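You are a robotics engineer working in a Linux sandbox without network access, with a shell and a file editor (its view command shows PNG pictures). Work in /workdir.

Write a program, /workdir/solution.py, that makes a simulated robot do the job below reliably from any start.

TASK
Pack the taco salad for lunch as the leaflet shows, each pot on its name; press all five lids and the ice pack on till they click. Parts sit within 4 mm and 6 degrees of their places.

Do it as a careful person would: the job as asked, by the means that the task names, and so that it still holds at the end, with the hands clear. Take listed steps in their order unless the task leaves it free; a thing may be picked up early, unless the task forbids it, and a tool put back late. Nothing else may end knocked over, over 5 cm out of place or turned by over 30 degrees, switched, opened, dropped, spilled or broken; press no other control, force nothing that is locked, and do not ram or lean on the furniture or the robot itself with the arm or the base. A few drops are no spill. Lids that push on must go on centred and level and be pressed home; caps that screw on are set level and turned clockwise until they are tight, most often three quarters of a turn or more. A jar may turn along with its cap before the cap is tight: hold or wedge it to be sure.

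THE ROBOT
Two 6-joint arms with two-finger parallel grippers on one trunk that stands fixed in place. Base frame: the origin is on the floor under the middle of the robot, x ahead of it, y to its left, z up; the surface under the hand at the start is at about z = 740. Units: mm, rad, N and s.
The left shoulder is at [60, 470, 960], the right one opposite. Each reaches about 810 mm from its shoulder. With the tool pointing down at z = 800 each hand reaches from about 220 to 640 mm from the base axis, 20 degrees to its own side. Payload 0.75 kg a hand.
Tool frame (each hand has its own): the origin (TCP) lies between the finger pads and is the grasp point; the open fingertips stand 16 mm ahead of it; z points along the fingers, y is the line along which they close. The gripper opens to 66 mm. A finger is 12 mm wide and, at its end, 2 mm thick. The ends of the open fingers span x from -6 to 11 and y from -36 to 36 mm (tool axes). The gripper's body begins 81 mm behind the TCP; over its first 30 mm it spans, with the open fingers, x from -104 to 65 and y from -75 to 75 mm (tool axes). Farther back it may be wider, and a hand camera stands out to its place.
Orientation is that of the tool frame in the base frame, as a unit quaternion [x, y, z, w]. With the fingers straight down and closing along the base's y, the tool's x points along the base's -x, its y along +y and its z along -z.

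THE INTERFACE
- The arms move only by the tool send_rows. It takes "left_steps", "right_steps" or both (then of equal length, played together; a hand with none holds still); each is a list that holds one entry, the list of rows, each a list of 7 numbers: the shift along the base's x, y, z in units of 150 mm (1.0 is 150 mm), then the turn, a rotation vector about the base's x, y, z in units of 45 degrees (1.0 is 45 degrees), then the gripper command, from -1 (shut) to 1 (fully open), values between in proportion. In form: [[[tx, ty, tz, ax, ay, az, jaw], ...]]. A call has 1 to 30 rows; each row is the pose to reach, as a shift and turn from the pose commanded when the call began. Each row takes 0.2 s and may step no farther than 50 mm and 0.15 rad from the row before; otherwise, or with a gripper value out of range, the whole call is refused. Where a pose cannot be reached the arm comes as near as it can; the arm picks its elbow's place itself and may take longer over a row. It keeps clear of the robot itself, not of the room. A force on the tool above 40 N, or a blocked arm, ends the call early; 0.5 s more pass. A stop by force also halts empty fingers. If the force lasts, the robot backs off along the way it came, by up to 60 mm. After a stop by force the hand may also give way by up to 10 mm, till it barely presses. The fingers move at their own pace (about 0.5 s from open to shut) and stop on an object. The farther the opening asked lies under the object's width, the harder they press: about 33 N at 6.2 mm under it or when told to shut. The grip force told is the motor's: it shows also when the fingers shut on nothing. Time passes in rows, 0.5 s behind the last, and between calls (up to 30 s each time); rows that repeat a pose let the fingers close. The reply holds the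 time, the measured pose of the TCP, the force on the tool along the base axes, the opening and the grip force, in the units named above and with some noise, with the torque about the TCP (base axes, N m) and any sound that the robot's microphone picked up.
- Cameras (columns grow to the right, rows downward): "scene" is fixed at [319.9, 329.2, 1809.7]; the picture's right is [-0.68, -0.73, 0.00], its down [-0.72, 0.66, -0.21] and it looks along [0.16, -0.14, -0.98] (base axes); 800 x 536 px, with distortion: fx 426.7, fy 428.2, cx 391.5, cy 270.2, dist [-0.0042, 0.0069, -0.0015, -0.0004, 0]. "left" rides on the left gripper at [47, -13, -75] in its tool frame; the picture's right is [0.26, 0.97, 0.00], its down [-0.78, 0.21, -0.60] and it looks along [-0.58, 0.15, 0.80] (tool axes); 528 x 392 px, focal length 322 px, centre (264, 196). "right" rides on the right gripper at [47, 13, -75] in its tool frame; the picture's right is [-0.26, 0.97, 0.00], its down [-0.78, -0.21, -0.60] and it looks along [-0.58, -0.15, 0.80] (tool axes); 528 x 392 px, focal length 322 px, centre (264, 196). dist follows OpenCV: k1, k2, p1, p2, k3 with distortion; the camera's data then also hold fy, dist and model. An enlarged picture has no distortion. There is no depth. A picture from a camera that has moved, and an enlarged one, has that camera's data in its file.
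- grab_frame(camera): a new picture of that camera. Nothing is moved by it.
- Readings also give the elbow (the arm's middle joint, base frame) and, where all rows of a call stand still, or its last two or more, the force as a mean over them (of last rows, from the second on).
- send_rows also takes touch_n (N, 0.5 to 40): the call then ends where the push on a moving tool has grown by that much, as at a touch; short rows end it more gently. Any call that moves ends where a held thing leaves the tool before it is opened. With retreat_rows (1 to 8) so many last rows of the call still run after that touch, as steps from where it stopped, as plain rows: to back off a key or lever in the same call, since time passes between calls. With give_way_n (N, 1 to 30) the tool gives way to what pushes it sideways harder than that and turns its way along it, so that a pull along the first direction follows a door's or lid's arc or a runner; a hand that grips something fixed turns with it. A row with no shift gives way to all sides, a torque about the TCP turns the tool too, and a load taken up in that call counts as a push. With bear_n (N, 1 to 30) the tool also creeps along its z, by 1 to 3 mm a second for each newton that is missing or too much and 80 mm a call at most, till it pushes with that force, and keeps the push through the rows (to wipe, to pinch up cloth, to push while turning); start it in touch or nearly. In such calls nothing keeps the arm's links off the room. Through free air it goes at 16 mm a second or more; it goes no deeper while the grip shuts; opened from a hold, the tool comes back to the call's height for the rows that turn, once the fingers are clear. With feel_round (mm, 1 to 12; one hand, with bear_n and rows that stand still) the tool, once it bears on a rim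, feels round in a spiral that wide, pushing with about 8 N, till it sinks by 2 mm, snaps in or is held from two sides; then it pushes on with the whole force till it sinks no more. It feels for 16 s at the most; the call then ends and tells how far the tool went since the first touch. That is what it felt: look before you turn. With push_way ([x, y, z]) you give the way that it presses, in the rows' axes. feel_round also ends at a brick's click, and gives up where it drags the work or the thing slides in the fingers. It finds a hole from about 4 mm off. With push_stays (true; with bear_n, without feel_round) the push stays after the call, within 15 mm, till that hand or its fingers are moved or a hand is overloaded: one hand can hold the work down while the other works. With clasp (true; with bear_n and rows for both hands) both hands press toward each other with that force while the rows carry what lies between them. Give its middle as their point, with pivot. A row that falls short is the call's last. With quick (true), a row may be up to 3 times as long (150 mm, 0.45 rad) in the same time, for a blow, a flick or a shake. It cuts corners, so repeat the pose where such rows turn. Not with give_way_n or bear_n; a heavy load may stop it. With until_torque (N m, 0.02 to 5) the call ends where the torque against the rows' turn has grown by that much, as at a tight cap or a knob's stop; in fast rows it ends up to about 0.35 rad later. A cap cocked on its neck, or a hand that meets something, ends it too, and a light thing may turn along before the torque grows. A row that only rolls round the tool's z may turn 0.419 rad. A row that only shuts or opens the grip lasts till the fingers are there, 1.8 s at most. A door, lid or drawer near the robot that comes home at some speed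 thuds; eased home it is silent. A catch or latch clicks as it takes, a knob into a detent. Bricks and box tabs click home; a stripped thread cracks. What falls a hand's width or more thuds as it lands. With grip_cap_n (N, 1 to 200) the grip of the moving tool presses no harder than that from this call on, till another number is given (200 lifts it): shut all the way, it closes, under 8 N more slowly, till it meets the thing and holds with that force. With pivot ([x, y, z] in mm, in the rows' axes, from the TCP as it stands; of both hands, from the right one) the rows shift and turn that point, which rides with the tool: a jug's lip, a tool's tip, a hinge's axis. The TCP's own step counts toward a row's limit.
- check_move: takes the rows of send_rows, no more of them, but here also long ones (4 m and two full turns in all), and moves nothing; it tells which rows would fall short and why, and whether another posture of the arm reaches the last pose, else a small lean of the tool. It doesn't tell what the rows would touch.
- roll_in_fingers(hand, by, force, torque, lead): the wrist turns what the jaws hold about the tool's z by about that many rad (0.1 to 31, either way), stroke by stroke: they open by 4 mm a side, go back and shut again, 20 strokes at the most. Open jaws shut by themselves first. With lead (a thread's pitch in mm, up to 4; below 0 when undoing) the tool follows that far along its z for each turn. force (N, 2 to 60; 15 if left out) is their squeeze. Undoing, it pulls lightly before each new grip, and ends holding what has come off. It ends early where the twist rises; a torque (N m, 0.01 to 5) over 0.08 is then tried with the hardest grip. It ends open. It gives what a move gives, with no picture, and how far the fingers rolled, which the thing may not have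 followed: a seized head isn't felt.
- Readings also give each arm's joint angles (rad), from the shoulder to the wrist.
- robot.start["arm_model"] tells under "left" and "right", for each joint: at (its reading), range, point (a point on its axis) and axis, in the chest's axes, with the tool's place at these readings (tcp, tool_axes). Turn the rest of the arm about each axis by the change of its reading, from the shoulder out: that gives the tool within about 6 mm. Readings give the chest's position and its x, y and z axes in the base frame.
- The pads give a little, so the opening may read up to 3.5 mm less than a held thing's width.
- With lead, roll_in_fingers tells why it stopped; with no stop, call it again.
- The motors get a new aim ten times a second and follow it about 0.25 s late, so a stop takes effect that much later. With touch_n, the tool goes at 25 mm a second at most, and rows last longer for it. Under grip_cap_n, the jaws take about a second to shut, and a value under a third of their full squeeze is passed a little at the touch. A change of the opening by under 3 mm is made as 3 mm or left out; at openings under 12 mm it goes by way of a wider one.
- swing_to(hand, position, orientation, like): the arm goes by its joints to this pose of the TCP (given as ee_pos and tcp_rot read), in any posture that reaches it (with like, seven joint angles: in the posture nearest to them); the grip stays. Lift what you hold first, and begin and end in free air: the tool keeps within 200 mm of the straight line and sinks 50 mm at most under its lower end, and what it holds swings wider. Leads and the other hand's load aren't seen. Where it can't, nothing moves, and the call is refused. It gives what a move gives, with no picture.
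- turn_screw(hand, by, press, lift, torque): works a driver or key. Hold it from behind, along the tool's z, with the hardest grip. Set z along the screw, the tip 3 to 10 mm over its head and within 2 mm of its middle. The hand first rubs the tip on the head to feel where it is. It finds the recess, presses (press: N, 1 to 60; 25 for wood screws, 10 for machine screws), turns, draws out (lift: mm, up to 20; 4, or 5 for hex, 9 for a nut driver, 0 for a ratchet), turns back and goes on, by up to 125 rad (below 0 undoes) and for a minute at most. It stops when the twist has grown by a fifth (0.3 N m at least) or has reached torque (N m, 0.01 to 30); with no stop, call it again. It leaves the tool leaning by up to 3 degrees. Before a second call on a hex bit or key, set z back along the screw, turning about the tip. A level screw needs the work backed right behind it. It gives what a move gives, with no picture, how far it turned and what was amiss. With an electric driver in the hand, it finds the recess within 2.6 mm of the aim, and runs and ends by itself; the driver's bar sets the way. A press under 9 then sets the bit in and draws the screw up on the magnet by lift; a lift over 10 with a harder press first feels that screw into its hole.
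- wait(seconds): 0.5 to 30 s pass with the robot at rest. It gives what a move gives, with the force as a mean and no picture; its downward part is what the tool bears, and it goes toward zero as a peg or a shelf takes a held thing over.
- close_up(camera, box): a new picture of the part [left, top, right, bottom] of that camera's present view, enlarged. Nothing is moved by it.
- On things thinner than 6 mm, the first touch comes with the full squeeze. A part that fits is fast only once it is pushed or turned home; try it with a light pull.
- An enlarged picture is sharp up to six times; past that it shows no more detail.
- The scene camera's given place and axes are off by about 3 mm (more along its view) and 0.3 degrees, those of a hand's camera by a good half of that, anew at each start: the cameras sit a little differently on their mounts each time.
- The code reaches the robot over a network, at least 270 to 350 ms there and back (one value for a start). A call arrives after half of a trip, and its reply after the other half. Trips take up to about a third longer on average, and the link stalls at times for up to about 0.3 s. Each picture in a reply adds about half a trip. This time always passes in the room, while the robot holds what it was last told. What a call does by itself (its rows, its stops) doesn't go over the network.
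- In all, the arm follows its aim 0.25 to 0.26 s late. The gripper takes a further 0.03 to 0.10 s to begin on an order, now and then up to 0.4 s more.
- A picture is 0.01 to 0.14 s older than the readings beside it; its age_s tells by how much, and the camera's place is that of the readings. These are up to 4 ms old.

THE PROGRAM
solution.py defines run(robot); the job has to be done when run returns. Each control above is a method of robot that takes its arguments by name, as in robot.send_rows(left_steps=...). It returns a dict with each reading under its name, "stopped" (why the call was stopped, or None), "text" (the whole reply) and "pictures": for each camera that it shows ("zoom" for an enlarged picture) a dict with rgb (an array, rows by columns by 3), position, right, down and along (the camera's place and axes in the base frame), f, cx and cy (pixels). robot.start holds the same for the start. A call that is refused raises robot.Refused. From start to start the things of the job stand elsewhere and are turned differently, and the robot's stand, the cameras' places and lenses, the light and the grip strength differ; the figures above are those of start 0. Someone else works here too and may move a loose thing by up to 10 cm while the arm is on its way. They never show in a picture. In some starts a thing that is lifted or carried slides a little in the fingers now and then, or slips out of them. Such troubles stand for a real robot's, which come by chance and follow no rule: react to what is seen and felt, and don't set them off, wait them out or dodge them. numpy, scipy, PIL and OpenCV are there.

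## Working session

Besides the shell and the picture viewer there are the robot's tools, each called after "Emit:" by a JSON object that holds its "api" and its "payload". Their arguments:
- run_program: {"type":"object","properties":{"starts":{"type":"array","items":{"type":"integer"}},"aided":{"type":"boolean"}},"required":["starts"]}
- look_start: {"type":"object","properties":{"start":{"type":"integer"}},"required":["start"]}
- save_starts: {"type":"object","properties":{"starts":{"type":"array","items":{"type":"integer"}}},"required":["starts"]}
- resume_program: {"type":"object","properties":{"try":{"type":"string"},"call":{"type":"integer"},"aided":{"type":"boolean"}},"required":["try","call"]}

Start 0 reads:
time: 0.0
left_ee_pos: [343.7, 237.1, 1069.3]
left_tcp_rot: [0.001, 1.0, 0.004, -0.006]
left_force: [1.1, 0.3, -0.2]
left_wrist_torque: [-0.02, 0.01, 0.0]
left_gripper_width: 66.1
left_grip_force: 0.2
left_joint angles: [0.686, 0.037, 0.0, 1.497, 0.002, 1.625, 0.684]
left_elbow: [114.2, 424.9, 1257.9]
right_ee_pos: [341.9, -81.5, 998.1]
right_tcp_rot: [-0.003, 1.0, -0.004, -0.006]
right_force: [-0.3, 0.2, 0.1]
right_wrist_torque: [-0.03, 0.03, 0.0]
right_gripper_width: 66.1
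right_grip_force: 0.0
right_joint angles: [0.941, 0.447, 0.0, 1.148, 0.005, 1.562, 0.935]
right_elbow: [167.8, -322.0, 1204.9]
chest position: [0.1, 0.1, 960.2]
chest axes: [[1.0, 0.0, 0.0], [0.0, 1.0, 0.0], [0.0, 0.0, 1.0]]
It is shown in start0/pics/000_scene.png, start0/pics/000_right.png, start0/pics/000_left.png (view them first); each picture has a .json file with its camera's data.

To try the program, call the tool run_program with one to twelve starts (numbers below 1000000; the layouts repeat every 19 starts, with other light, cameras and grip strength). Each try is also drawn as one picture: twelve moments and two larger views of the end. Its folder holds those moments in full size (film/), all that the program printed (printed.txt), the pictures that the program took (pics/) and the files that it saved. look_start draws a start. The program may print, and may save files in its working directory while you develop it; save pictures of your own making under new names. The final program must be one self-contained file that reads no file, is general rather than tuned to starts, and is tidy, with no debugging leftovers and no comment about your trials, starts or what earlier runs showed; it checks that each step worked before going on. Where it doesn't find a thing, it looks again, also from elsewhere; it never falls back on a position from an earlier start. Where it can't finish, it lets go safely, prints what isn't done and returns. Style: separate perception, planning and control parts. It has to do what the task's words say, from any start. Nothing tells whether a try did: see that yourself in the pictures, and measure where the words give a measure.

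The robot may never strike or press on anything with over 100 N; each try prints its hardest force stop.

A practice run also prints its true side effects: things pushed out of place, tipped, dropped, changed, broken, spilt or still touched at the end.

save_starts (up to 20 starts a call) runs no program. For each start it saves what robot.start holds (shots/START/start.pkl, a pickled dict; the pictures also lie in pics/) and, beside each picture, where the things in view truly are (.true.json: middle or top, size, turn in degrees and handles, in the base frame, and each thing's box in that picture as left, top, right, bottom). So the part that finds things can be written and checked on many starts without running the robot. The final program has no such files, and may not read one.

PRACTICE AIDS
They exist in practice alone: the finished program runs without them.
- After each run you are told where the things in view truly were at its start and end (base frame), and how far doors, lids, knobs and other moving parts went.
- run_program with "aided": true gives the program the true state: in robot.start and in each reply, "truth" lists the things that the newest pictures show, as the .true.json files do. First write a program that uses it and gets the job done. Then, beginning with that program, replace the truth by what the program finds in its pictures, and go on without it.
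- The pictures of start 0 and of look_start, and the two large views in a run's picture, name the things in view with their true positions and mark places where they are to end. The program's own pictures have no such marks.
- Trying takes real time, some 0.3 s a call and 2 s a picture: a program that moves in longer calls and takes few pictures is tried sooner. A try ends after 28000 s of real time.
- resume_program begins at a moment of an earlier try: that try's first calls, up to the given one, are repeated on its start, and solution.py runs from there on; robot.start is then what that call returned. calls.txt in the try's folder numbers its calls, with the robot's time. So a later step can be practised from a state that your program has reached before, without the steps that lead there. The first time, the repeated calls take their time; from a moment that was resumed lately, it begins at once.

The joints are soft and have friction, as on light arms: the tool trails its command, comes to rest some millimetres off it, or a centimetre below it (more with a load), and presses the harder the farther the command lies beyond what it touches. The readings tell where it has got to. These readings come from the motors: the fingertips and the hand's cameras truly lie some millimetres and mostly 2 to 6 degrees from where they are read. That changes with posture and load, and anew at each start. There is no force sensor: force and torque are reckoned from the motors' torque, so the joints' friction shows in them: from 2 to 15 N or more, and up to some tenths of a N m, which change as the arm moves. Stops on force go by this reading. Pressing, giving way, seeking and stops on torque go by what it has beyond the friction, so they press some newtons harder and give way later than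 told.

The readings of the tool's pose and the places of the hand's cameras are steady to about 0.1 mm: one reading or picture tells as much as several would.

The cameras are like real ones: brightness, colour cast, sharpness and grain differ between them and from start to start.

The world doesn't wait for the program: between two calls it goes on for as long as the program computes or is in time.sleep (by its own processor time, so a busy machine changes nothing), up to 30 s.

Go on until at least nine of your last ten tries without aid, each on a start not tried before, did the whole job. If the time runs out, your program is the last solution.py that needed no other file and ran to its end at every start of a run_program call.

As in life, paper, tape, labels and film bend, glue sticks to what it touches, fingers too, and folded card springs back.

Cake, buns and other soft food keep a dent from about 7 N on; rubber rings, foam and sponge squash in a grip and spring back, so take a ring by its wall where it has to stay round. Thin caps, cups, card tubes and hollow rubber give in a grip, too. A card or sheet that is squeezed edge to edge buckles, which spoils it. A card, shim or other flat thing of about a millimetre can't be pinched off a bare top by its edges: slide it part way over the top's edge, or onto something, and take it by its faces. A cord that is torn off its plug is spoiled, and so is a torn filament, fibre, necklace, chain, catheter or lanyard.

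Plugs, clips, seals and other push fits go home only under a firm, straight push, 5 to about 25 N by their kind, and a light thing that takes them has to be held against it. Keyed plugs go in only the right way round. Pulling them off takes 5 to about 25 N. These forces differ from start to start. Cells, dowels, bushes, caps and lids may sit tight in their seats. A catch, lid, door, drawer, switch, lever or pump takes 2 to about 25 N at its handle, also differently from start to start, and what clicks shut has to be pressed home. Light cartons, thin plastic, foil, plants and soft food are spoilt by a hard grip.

```bash
cd /workdir; ls -laR . | head -50; cat start0/pics/*.json; nproc; free -g; python3 -V
```

```text
.:
total 16
drwxr-xr-x  4 agent agent 4096 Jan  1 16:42 .
drwxr-xr-x 22 root  root  4096 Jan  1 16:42 ..
drwxr-xr-x  2 agent agent 4096 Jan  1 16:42 pics
drwxr-xr-x  3 agent agent 4096 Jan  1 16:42 start0

./pics:
total 8
drwxr-xr-x 2 agent agent 4096 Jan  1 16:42 .
drwxr-xr-x 4 agent agent 4096 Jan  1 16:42 ..

./start0:
total 12
drwxr-xr-x 3 agent agent 4096 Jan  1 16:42 .
drwxr-xr-x 4 agent agent 4096 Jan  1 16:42 ..
drwxr-xr-x 2 agent agent 4096 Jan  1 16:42 pics

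./start0/pics:
total 1208
drwxr-xr-x 2 agent agent   4096 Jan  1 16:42 .
drwxr-xr-x 3 agent agent   4096 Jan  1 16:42 ..
-rw-r--r-- 1 agent agent    193 Jan  1  1970 000_left.json
-rw-r--r-- 1 agent agent 318252 Jan  1  1970 000_left.png
-rw-r--r-- 1 agent agent    197 Jan  1  1970 000_right.json
-rw-r--r-- 1 agent agent 316529 Jan  1  1970 000_right.png
-rw-r--r-- 1 agent agent    276 Jan  1  1970 000_scene.json
-rw-r--r-- 1 agent agent 576191 Jan  1  1970 000_scene.png
{"position": [297.3, 223.5, 1145.0], "right": [-0.2537, 0.9672, 0.011], "down": [0.7833, 0.1987, 0.5891], "along": [0.5675, 0.158, -0.808], "f": 322.4, "cx": 264.0, "cy": 196.0, "age_s": 0.047}{"position": [296.8, -67.7, 1074.0], "right": [0.2523, 0.9676, -0.0127], "down": [0.7837, -0.1966, 0.5892], "along": [0.5676, -0.1586, -0.808], "f": 322.4, "cx": 264.0, "cy": 196.0, "age_s": 0.018}{"position": [319.9, 329.2, 1809.7], "right": [-0.6787, -0.7344, 0.0], "down": [-0.7175, 0.6631, -0.2132], "along": [0.1566, -0.1447, -0.977], "f": 426.7, "cx": 391.5, "cy": 270.2, "fy": 428.2, "dist": [-0.0042, 0.0069, -0.0015, -0.0004, 0], "model": "radial", "age_s": 0.056}2
               total        used        free      shared  buff/cache   available
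Mem:               3           0           3           0           0           3
Swap:              0           0           0
Python 3.13.15
```

View /workdir/start0/pics/000_scene.png

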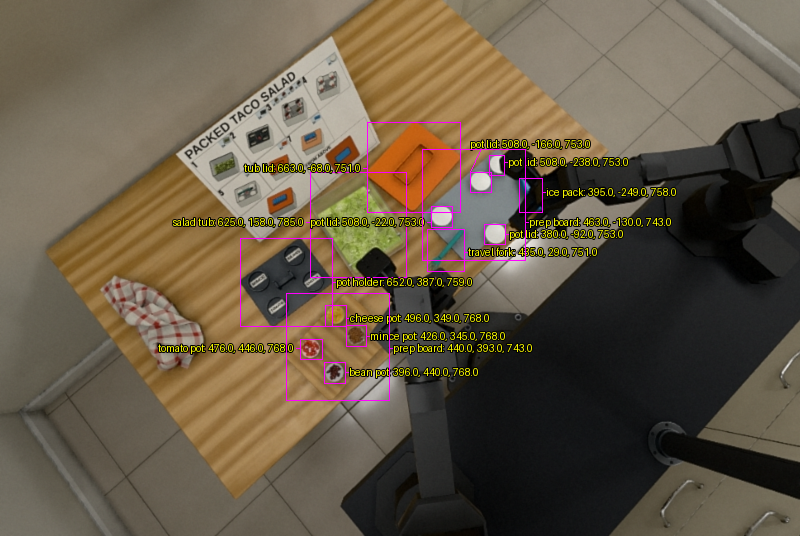

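View /workdir/start0/pics/000_right.png

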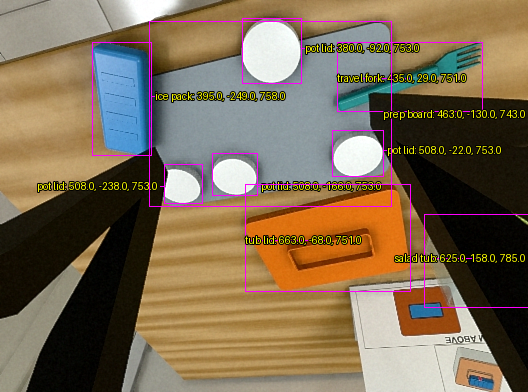

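View /workdir/start0/pics/000_left.png

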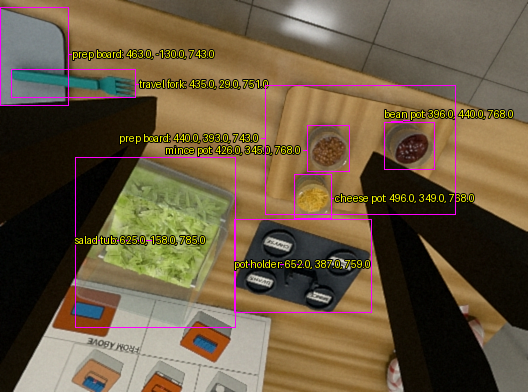

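```bash
cd /workdir; cat > solution.py <<'EOF'
import numpy as np, cv2, pickle
def save(name, r):
    for k,p in r['pictures'].items():
        cv2.imwrite(f'{name}_{k}.png', cv2.cvtColor(np.asarray(p['rgb']), cv2.COLOR_RGB2BGR))
        print(name, k, {a:b for a,b in p.items() if a!='rgb'}, np.asarray(p['rgb']).shape)
def run(robot):
    print({k:v for k,v in robot.start.items() if k!='pictures'})
    print([m for m in dir(robot)])
    for i,box in enumerate([[170,30,390,245],[175,100,300,200],[250,35,375,140],[200,150,330,245],[270,100,385,200],[235,230,340,335],[365,120,465,215],[305,170,410,280],[285,295,390,400],[420,145,550,275]]):
        r=robot.close_up(camera='scene',box=box)
        save(f'z{i}',r)
    print(r['text'])
    print(r.keys())
EOF
```

```text
(no output)
```

Emit:
{"api": "run_program", "payload": {"starts": [0], "aided": true}}

```text
start 0: the program ran to its end; ended at 5 s after 10 calls; force stops 0; side effects: none; picture: runs/001_start0/film.png
truly, at the start (base frame, mm): salad tub middle [625.0, 158.0, 785.0], turned -9.0 degrees; pot holder middle [652.0, 387.0, 759.0], turned -95.0 degrees; mince pot middle [426.0, 345.0, 768.0], turned -172.0 degrees; bean pot middle [396.0, 440.0, 768.0], turned -86.0 degrees; tomato pot middle [476.0, 446.0, 768.0], turned -86.0 degrees; cheese pot middle [496.0, 349.0, 768.0], turned 138.0 degrees; travel fork middle [435.0, 29.0, 751.0], turned 97.0 degrees; pot lid middle [508.0, -22.0, 753.0], turned -90.0 degrees; pot lid middle [380.0, -92.0, 753.0], turned 144.0 degrees; pot lid middle [508.0, -166.0, 753.0], turned -90.0 degrees; pot lid middle [508.0, -238.0, 753.0], turned -90.0 degrees; tub lid middle [663.0, -68.0, 751.0], turned -83.0 degrees; ice pack middle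 [395.0, -249.0, 758.0], turned -25.0 degrees; prep board middle [463.0, -130.0, 743.0], turned -90.0 degrees; prep board middle [440.0, 393.0, 743.0], turned -86.0 degrees
truly, at the end (base frame, mm): salad tub middle [625.0, 158.0, 785.0], turned -9.0 degrees; pot holder middle [652.0, 387.0, 759.0], turned -95.0 degrees; mince pot middle [426.0, 345.0, 768.0], turned -172.0 degrees; bean pot middle [396.0, 440.0, 768.0], turned -86.0 degrees; tomato pot middle [476.0, 446.0, 768.0], turned -86.0 degrees; cheese pot middle [496.0, 349.0, 768.0], turned 138.0 degrees; travel fork middle [435.0, 29.0, 751.0], turned 97.0 degrees; pot lid middle [508.0, -22.0, 753.0], turned -90.0 degrees; pot lid middle [380.0, -92.0, 753.0], turned 144.0 degrees; pot lid middle [508.0, -166.0, 753.0], turned -90.0 degrees; pot lid middle [508.0, -238.0, 753.0], turned -90.0 degrees; tub lid middle [663.0, -68.0, 751.0], turned -83.0 degrees; ice pack middle [395.0, -249.0, 758.0], turned -25.0 degrees; prep board middle [463.0, -130.0, 743.0], turned -90.0 degrees; prep board middle [440.0, 393.0, 743.0], turned -86.0 degrees
y': 600.1, 'age_s': 0.056} (538, 800, 3)
z1 zoom {'position': array([ 319.9,  329.2, 1809.7]), 'right': array([-0.6787, -0.7344,  0.    ]), 'down': array([-0.7175,  0.6631, -0.2132]), 'along': array([ 0.1566, -0.1447, -0.977 ]), 'f': 2304.3, 'cx': 1230.8, 'cy': 914.1, 'age_s': 0.043} (538, 800, 3)
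z2 zoom {'position': array([ 319.9,  329.2, 1809.7]), 'right': array([-0.6787, -0.7344,  0.    ]), 'down': array([-0.7175,  0.6631, -0.2132]), 'along': array([ 0.1566, -0.1447, -0.977 ]), 'f': 2196.9, 'cx': 806.2, 'cy': 1204.3, 'age_s': 0.086} (538, 800, 3)
z3 zoom {'position': array([ 319.9,  329.2, 1809.7]), 'right': array([-0.6787, -0.7344,  0.    ]), 'down': array([-0.7175,  0.6631, -0.2132]), 'along': array([ 0.1566, -0.1447, -0.977 ]), 'f': 2425.0, 'cx': 1118.4, 'cy': 679.7, 'age_s': 0.073} (538, 800, 3)
z4 zoom {'position': array([ 319.9,  329.2, 1809.7]), 'right': array([-0.6787, -0.7344,  0.    ]), 'down': array([-0.7175,  0.6631, -0.2132]), 'along': array([ 0.1566, -0.1447, -0.977 ]), 'f': 2304.3, 'cx': 745.2, 'cy': 914.6, 'age_s': 0.05} (538, 800, 3)
z5 zoom {'position': array([ 319.9,  329.2, 1809.7]), 'right': array([-0.6787, -0.7344,  0.    ]), 'down': array([-0.7175,  0.6631, -0.2132]), 'along': array([ 0.1566, -0.1447, -0.977 ]), 'f': 2189.9, 'cx': 933.9, 'cy': 205.3, 'age_s': 0.093} (538, 800, 3)
z6 zoom {'position': array([ 319.9,  329.2, 1809.7]), 'right': array([-0.6787, -0.7344,  0.    ]), 'down': array([-0.7175,  0.6631, -0.2132]), 'along': array([ 0.1566, -0.1447, -0.977 ]), 'f': 2427.1, 'cx': 266.3, 'cy': 850.2, 'age_s': 0.07} (538, 800, 3)
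z7 zoom {'position': array([ 319.9,  329.2, 1809.7]), 'right': array([-0.6787, -0.7344,  0.    ]), 'down': array([-0.7175,  0.6631, -0.2132]), 'along': array([ 0.1566, -0.1447, -0.977 ]), 'f': 2092.6, 'cx': 566.7, 'cy': 489.3, 'age_s': 0.056} (538, 800, 3)
z8 zoom {'position': array([ 319.9,  329.2, 1809.7]), 'right': array([-0.6787, -0.7344,  0.    ]), 'down': array([-0.7175,  0.6631, -0.2132]), 'along': array([ 0.1566, -0.1447, -0.977 ]), 'f': 2186.5, 'cx': 676.7, 'cy': -126.6, 'age_s': 0.1} (538, 800, 3)
z9 zoom {'position': array([ 319.9,  329.2, 1809.7]), 'right': array([-0.6787, -0.7344,  0.    ]), 'down': array([-0.7175,  0.6631, -0.2132]), 'along': array([ 0.1566, -0.1447, -0.977 ]), 'f': 1771.2, 'cx': 11.5, 'cy': 517.3, 'age_s': 0.077} (538, 800, 3)
4.15 times; it has an f, cx and cy of its own
dict_keys(['stopped', 'text', '4.15 times; it has an f, cx and cy of its own', 'truth', 'pictures'])
```

Emit:
{"api": "save_starts", "payload": {"starts": [0,1,2,3,4,5,6,7,8,9,10,11,12,13,14,15,16,17,18]}}

```text
shots/0: start.pkl, pics/000_scene.true.json, pics/000_right.true.json, pics/000_left.true.json
shots/1: start.pkl, pics/000_scene.true.json, pics/000_right.true.json, pics/000_left.true.json
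shots/2: start.pkl, pics/000_scene.true.json, pics/000_right.true.json, pics/000_left.true.json
shots/3: start.pkl, pics/000_scene.true.json, pics/000_right.true.json, pics/000_left.true.json
shots/4: start.pkl, pics/000_scene.true.json, pics/000_right.true.json, pics/000_left.true.json
shots/5: start.pkl, pics/000_scene.true.json, pics/000_right.true.json, pics/000_left.true.json
shots/6: start.pkl, pics/000_scene.true.json, pics/000_right.true.json, pics/000_left.true.json
shots/7: start.pkl, pics/000_scene.true.json, pics/000_right.true.json, pics/000_left.true.json
shots/8: start.pkl, pics/000_scene.true.json, pics/000_right.true.json, pics/000_left.true.json
shots/9: start.pkl, pics/000_scene.true.json, pics/000_right.true.json, pics/000_left.true.json
shots/10: start.pkl, pics/000_scene.true.json, pics/000_right.true.json, pics/000_left.true.json
shots/11: start.pkl, pics/000_scene.true.json, pics/000_right.true.json, pics/000_left.true.json
shots/12: start.pkl, pics/000_scene.true.json, pics/000_right.true.json, pics/000_left.true.json
shots/13: start.pkl, pics/000_scene.true.json, pics/000_right.true.json, pics/000_left.true.json
shots/14: start.pkl, pics/000_scene.true.json, pics/000_right.true.json, pics/000_left.true.json
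shots/15: start.pkl, pics/000_scene.true.json, pics/000_right.true.json, pics/000_left.true.json
shots/16: start.pkl, pics/000_scene.true.json, pics/000_right.true.json, pics/000_left.true.json
shots/17: start.pkl, pics/000_scene.true.json, pics/000_right.true.json, pics/000_left.true.json
shots/18: start.pkl, pics/000_scene.true.json, pics/000_right.true.json, pics/000_left.true.json
```

```bash
cd /workdir; ls -R runs | head -60; cat runs/001_start0/printed.txt | head -c 9000; echo; cat shots/0/pics/000_scene.true.json
```

```text
runs:
001_start0

runs/001_start0:
calls.txt
film
film.png
pics
printed.txt
solution.py
z0_zoom.png
z1_zoom.png
z2_zoom.png
z3_zoom.png
z4_zoom.png
z5_zoom.png
z6_zoom.png
z7_zoom.png
z8_zoom.png
z9_zoom.png

runs/001_start0/film:
00_0s.png
01_0s.png
02_0s.png
03_0s.png
04_0s.png
05_0s.png
06_5s.png
07_5s.png
08_5s.png
09_5s.png
10_5s.png
11_5s.png

runs/001_start0/pics:
000_left.json
000_left.png
000_right.json
000_right.png
000_scene.json
000_scene.png
001_zoom.json
001_zoom.png
002_zoom.json
002_zoom.png
003_zoom.json
003_zoom.png
004_zoom.json
004_zoom.png
005_zoom.json
005_zoom.png
006_zoom.json
006_zoom.png
007_zoom.json
007_zoom.png
008_zoom.json
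008_zoom.png
009_zoom.json
009_zoom.png
{'stopped': None, 'text': 'time: 0.0\nleft_ee_pos: [343.7, 237.1, 1069.3]\nleft_tcp_rot: [0.001, 1.0, 0.004, -0.006]\nleft_force: [1.1, 0.3, -0.2]\nleft_wrist_torque: [-0.02, 0.01, 0.0]\nleft_gripper_width: 66.1\nleft_grip_force: 0.2\nleft_joint angles: [0.686, 0.037, 0.0, 1.497, 0.002, 1.625, 0.684]\nleft_elbow: [114.2, 424.9, 1257.9]\nright_ee_pos: [341.9, -81.5, 998.1]\nright_tcp_rot: [-0.003, 1.0, -0.004, -0.006]\nright_force: [-0.3, 0.2, 0.1]\nright_wrist_torque: [-0.03, 0.03, 0.0]\nright_gripper_width: 66.1\nright_grip_force: 0.0\nright_joint angles: [0.941, 0.447, 0.0, 1.148, 0.005, 1.562, 0.935]\nright_elbow: [167.8, -322.0, 1204.9]\nchest position: [0.1, 0.1, 960.2]\nchest axes: [[1.0, 0.0, 0.0], [0.0, 1.0, 0.0], [0.0, 0.0, 1.0]]', 'time': 0.0, 'left_ee_pos': [343.7, 237.1, 1069.3], 'left_tcp_rot': [0.001, 1.0, 0.004, -0.006], 'left_force': [1.1, 0.3, -0.2], 'left_wrist_torque': [-0.02, 0.01, 0.0], 'left_gripper_width': 66.1, 'left_grip_force': 0.2, 'left_joint angles': [0.686, 0.037, 0.0, 1.497, 0.002, 1.625, 0.684], 'left_elbow': [114.2, 424.9, 1257.9], 'right_ee_pos': [341.9, -81.5, 998.1], 'right_tcp_rot': [-0.003, 1.0, -0.004, -0.006], 'right_force': [-0.3, 0.2, 0.1], 'right_wrist_torque': [-0.03, 0.03, 0.0], 'right_gripper_width': 66.1, 'right_grip_force': 0.0, 'right_joint angles': [0.941, 0.447, 0.0, 1.148, 0.005, 1.562, 0.935], 'right_elbow': [167.8, -322.0, 1204.9], 'chest position': [0.1, 0.1, 960.2], 'chest axes': [[1.0, 0.0, 0.0], [0.0, 1.0, 0.0], [0.0, 0.0, 1.0]], 'truth': [{'name': 'salad tub', 'centre': [625.0, 158.0, 785.0], 'size': [200.0, 160.0, 90.0], 'yaw': -9.0, 'tilt': 0, 'foot_top_z': [740.0, 830.0]}, {'name': 'pot holder', 'centre': [652.0, 387.0, 759.0], 'size': [191.0, 151.0, 38.0], 'yaw': -95.0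, 'tilt': 0, 'foot_top_z': [740.0, 778.0]}, {'name': 'mince pot', 'centre': [426.0, 345.0, 768.0], 'size': [46.0, 46.0, 42.0], 'yaw': -172.0, 'tilt': 0, 'foot_top_z': [747.0, 789.0]}, {'name': 'bean pot', 'centre': [396.0, 440.0, 768.0], 'size': [46.0, 46.0, 42.0], 'yaw': -86.0, 'tilt': 0, 'foot_top_z': [747.0, 789.0]}, {'name': 'tomato pot', 'centre': [476.0, 446.0, 768.0], 'size': [46.0, 46.0, 42.0], 'yaw': -86.0, 'tilt': 0, 'foot_top_z': [747.0, 789.0]}, {'name': 'cheese pot', 'centre': [496.0, 349.0, 768.0], 'size': [46.0, 46.0, 42.0], 'yaw': 138.0, 'tilt': 0, 'foot_top_z': [747.0, 789.0]}, {'name': 'travel fork', 'centre': [435.0, 29.0, 751.0], 'size': [136.0, 22.0, 11.0], 'yaw': 97.0, 'tilt': 5, 'foot_top_z': [740.0, 763.0]}, {'name': 'pot lid', 'centre': [508.0, -22.0, 753.0], 'size': [54.0, 54.0, 12.0], 'yaw': -90.0, 'tilt': 0, 'foot_top_z': [747.0, 759.0]}, {'name': 'pot lid', 'centre': [380.0, -92.0, 753.0], 'size': [54.0, 54.0, 12.0], 'yaw': 144.0, 'tilt': 0, 'foot_top_z': [747.0, 759.0]}, {'name': 'pot lid', 'centre': [508.0, -166.0, 753.0], 'size': [54.0, 54.0, 12.0], 'yaw': -90.0, 'tilt': 0, 'foot_top_z': [747.0, 759.0]}, {'name': 'pot lid', 'centre': [508.0, -238.0, 753.0], 'size': [54.0, 54.0, 12.0], 'yaw': -90.0, 'tilt': 0, 'foot_top_z': [747.0, 759.0]}, {'name': 'tub lid', 'centre': [663.0, -68.0, 751.0], 'size': [208.0, 168.0, 23.0], 'yaw': -83.0, 'tilt': 0, 'foot_top_z': [740.0, 763.0]}, {'name': 'ice pack', 'centre': [395.0, -249.0, 758.0], 'size': [110.0, 46.0, 23.0], 'yaw': -25.0, 'tilt': 0, 'foot_top_z': [747.0, 770.0]}, {'name': 'prep board', 'centre': [463.0, -130.0, 743.0], 'size': [290.0, 170.0, 7.0], 'yaw': -90.0, 'tilt': 0, 'foot_top_z': [740.0, 747.0]}, {'name': 'prep board', 'centre': [440.0, 393.0, 743.0], 'size': [220.0, 160.0, 7.0], 'yaw':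 -86.0, 'tilt': 0, 'foot_top_z': [740.0, 747.0]}], 'arm_model': {'left': {'at': [0.68661, 0.03595, 0.0, 1.49679, 0.0014, 1.62403, 0.68452], 'range': [[-3.05433, 3.05433], [-1.81514, 1.22173], [0.0, 0.0], [0.03491, 3.10669], [-3.05433, 3.05433], [-1.8326, 2.19911], [-3.05433, 3.05433]], 'point': [[60.0, 470.0, -48.0], [60.0, 470.0, 0.0], [60.0, 470.0, 0.0], [114.4, 425.4, 297.7], [268.9, 298.7, 305.3], [346.2, 235.4, 309.1], [344.9, 236.3, 204.4]], 'axis': [[0.0, 0.0, -1.0], [0.634, 0.7734, 0.0], [0.0, 0.0, 0.0], [0.634, 0.7734, 0.0], [-0.7728, 0.6335, -0.0382], [0.634, 0.7733, -0.0015], [0.0126, -0.0084, 0.9999]], 'slides': [False, False, False, False, False, False, False], 'tcp': [343.7, 237.1, 109.4], 'tool_axes': [[-0.9999, 0.0014, 0.0118], [0.0015, 1.0, 0.0084], [-0.0118, 0.0084, -0.9999]]}, 'right': {'at': [0.94091, 0.44646, 0.0, 1.14773, 0.00471, 1.56259, 0.93497], 'range': [[-3.05433, 3.05433], [-1.81514, 1.22173], [0.0, 0.0], [0.03491, 3.10669], [-3.05433, 3.05433], [-1.8326, 2.19911], [-3.05433, 3.05433]], 'point': [[60.0, -470.0, -48.1], [60.0, -470.0, 0.0], [60.0, -470.0, 0.0], [168.0, -321.9, 244.9], [285.7, -160.3, 240.2], [344.6, -79.5, 237.9], [343.3, -80.5, 133.1]], 'axis': [[0.0, 0.0, 1.0], [-0.8081, 0.5891, 0.0], [0.0, 0.0, 0.0], [-0.8081, 0.5891, 0.0], [0.5889, 0.8079, -0.0234], [-0.808, 0.5891, 0.0047], [-0.0128, -0.0096, -0.9999]], 'slides': [False, False, False, False, False, False, False], 'tcp': [342.1, -81.5, 38.1], 'tool_axes': [[-0.9999, -0.0049, 0.012], [-0.0051, 0.9999, -0.0095], [-0.012, -0.0096, -0.9999]]}}}
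['Refused', '__class__', '__copy__', '__deepcopy__', '__delattr__', '__dict__', '__dir__', '__doc__', '__eq__', '__firstlineno__', '__format__', '__ge__', '__getattr__', '__getattribute__', '__getstate__', '__gt__', '__hash__', '__init__', '__init_subclass__', '__le__', '__lt__', '__module__', '__ne__', '__new__', '__reduce__', '__reduce_ex__', '__repr__', '__setattr__', '__sizeof__', '__static_attributes__', '__str__', '__subclasshook__', '__weakref__', '_answer', '_n', 'start']
z0 zoom {'position': array([ 319.9,  329.2, 1809.7]), 'right': array([-0.6787, -0.7344,  0.    ]), 'down': array([-0.7175,  0.6631, -0.2132]), 'along': array([ 0.1566, -0.1447, -0.977 ]), 'f': 1072.2, 'cx': 680.0, 'cy': 600.1, 'age_s': 0.056} (538, 800, 3)
z1 zoom {'position': array([ 319.9,  329.2, 1809.7]), 'right': array([-0.6787, -0.7344,  0.    ]), 'down': array([-0.7175,  0.6631, -0.2132]), 'along': array([ 0.1566, -0.1447, -0.977 ]), 'f': 2304.3, 'cx': 1230.8, 'cy': 914.1, 'age_s': 0.043} (538, 800, 3)
z2 zoom {'position': array([ 319.9,  329.2, 1809.7]), 'right': array([-0.6787, -0.7344,  0.    ]), 'down': array([-0.7175,  0.6631, -0.2132]), 'along': array([ 0.1566, -0.1447, -0.977 ]), 'f': 2196.9, 'cx': 806.2, 'cy': 1204.3, 'age_s': 0.086} (538, 800, 3)
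z3 zoom {'position': array([ 319.9,  329.2, 1809.7]), 'right': array([-0.6787, -0.7344,  0.    ]), 'down': array([-0.7175,  0.6631, -0.2132]), 'along': array([ 0.1566, -0.1447, -0.977 ]), 'f': 2425.0, 'cx': 1118.4, 'cy': 679.7, 'age_s': 0.073} (538, 800, 3)
z4 zoom {'position': array([ 319.9,  329.2, 1809.7]), 'right': array([-0.6787, -0.7344,  0.    ]), 'down': array([-0.7175,  0.6631, -0.2132]), 'along': array([ 0.1566, -0.1447, -0.977 ]), 'f': 2304.3, 'cx': 745.2, 'cy': 914.6, 'age_s': 0.05} (538, 800, 3)
z5 zoom {'position': array([ 319.9,  329.2, 1809.7]), 'right': array([-0.6787, -0.7344,  0.    ]), 'down': array([-0.7175,  0.6631, -0.2132]), 'along': array([ 0.1566, -0.1447, -0.977 ]), 'f': 2189.9, 'cx': 933.9, 'cy': 205.3, 'age_s': 0.093} (538, 800, 3)
z6 zoom {'position': array([ 319.9,  329.2, 1809.7]), 'right': array([-0.6787, -0.7344,  0.    ]), 'down': array([-0.7175,  0.6631, -0.2132]), 'along': array([ 0.1566, -0.1447, -0.977 ]), 'f': 2427.1, 'cx': 266.3, 'cy': 850.2, 'age_s': 0.07} (538, 800, 3)
z7 zoom {'position': array([ 319.9,  329.2, 1809.7]), 'right': array([-0.6787, -0.7344,  0.    ]), 'down': array([-0.7175,  0.6631, -0.2132]), 'along': array([ 0.1566, -0.1447, -0.977 ]), 'f': 2092.6, 'cx': 566.7, 'cy': 489.3, 'age_s': 0.056} (538, 800, 3)
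z8 zoom {'position': array([ 319.9,  329.2, 1809.7]), 'right': array([-0.6787, -0.7344,  0.    ]), 'down': array([-0.7175,  0.6631, -0.2132]), 'along': array([ 0.1566, -0.1447, -0.977 ]), 'f': 2186.5, 'cx': 676.7, 'cy': -126.6, 'age_s': 0.1} (538, 800, 3)
z9 zoom {'position': array([ 319.9,  329.2, 1809.7]), 'right': array([-0.6787, -0.7344,  0.    ]), 'down': array([-0.7175,  0.6631, -0.2132]), 'along': array([ 0.1566, -0.1447, -0.977 ]), 'f': 1771.2, 'cx': 11.5, 'cy': 517.3, 'age_s': 0.077} (538, 800, 3)
4.15 times; it has an f, cx and cy of its own
dict_keys(['stopped', 'text', '4.15 times; it has an f, cx and cy of its own', 'truth', 'pictures'])

{"time_s": 0.0, "things": [{"name": "salad tub", "centre": [625.0, 158.0, 785.0], "size": [200.0, 160.0, 90.0], "yaw": -9.0, "tilt": 0, "foot_top_z": [740.0, 830.0], "box": [310, 172, 406, 277]}, {"name": "pot holder", "centre": [652.0, 387.0, 759.0], "size": [191.0, 151.0, 38.0], "yaw": -95.0, "tilt": 0, "foot_top_z": [740.0, 778.0], "box": [240, 238, 332, 326]}, {"name": "mince pot", "centre": [426.0, 345.0, 768.0], "size": [46.0, 46.0, 42.0], "yaw": -172.0, "tilt": 0, "foot_top_z": [747.0, 789.0], "box": [346, 325, 366, 346]}, {"name": "bean pot", "centre": [396.0, 440.0, 768.0], "size": [46.0, 46.0, 42.0], "yaw": -86.0, "tilt": 0, "foot_top_z": [747.0, 789.0], "box": [324, 362, 345, 383]}, {"name": "tomato pot", "centre": [476.0, 446.0, 768.0], "size": [46.0, 46.0, 42.0], "yaw": -86.0, "tilt": 0, "foot_top_z": [747.0, 789.0], "box": [300, 339, 322, 359]}, {"name": "cheese pot", "centre": [496.0, 349.0, 768.0], "size": [46.0, 46.0, 42.0], "yaw": 138.0, "tilt": 0, "foot_top_z": [747.0, 789.0], "box": [325, 305, 346, 326]}, {"name": "travel fork", "centre": [435.0, 29.0, 751.0], "size": [136.0, 22.0, 11.0], "yaw": 97.0, "tilt":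 5, "foot_top_z": [740.0, 763.0], "box": [427, 229, 464, 271]}, {"name": "pot lid", "centre": [508.0, -22.0, 753.0], "size": [54.0, 54.0, 12.0], "yaw": -90.0, "tilt": 0, "foot_top_z": [747.0, 759.0], "box": [431, 206, 452, 227]}, {"name": "pot lid", "centre": [380.0, -92.0, 753.0], "size": [54.0, 54.0, 12.0], "yaw": 144.0, "tilt": 0, "foot_top_z": [747.0, 759.0], "box": [484, 224, 505, 244]}, {"name": "pot lid", "centre": [508.0, -166.0, 753.0], "size": [54.0, 54.0, 12.0], "yaw": -90.0, "tilt": 0, "foot_top_z": [747.0, 759.0], "box": [470, 172, 491, 192]}, {"name": "pot lid", "centre": [508.0, -238.0, 753.0], "size": [54.0, 54.0, 12.0], "yaw": -90.0, "tilt": 0, "foot_top_z": [747.0, 759.0], "box": [489, 155, 504, 175]}, {"name": "tub lid", "centre": [663.0, -68.0, 751.0], "size": [208.0, 168.0, 23.0], "yaw": -83.0, "tilt": 0, "foot_top_z": [740.0, 763.0], "box": [367, 122, 460, 212]}, {"name": "ice pack", "centre": [395.0, -249.0, 758.0], "size": [110.0, 46.0, 23.0], "yaw": -25.0, "tilt": 0, "foot_top_z": [747.0, 770.0], "box": [519, 178, 542, 212]}, {"name": "prep board", "centre": [463.0, -130.0, 743.0], "size": [290.0, 170.0, 7.0], "yaw": -90.0, "tilt": 0, "foot_top_z": [740.0, 747.0], "box": [422, 149, 525, 260]}, {"name": "prep board", "centre": [440.0, 393.0, 743.0], "size": [220.0, 160.0, 7.0], "yaw": -86.0, "tilt": 0, "foot_top_z": [740.0, 747.0], "box": [286, 293, 389, 400]}]}
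```

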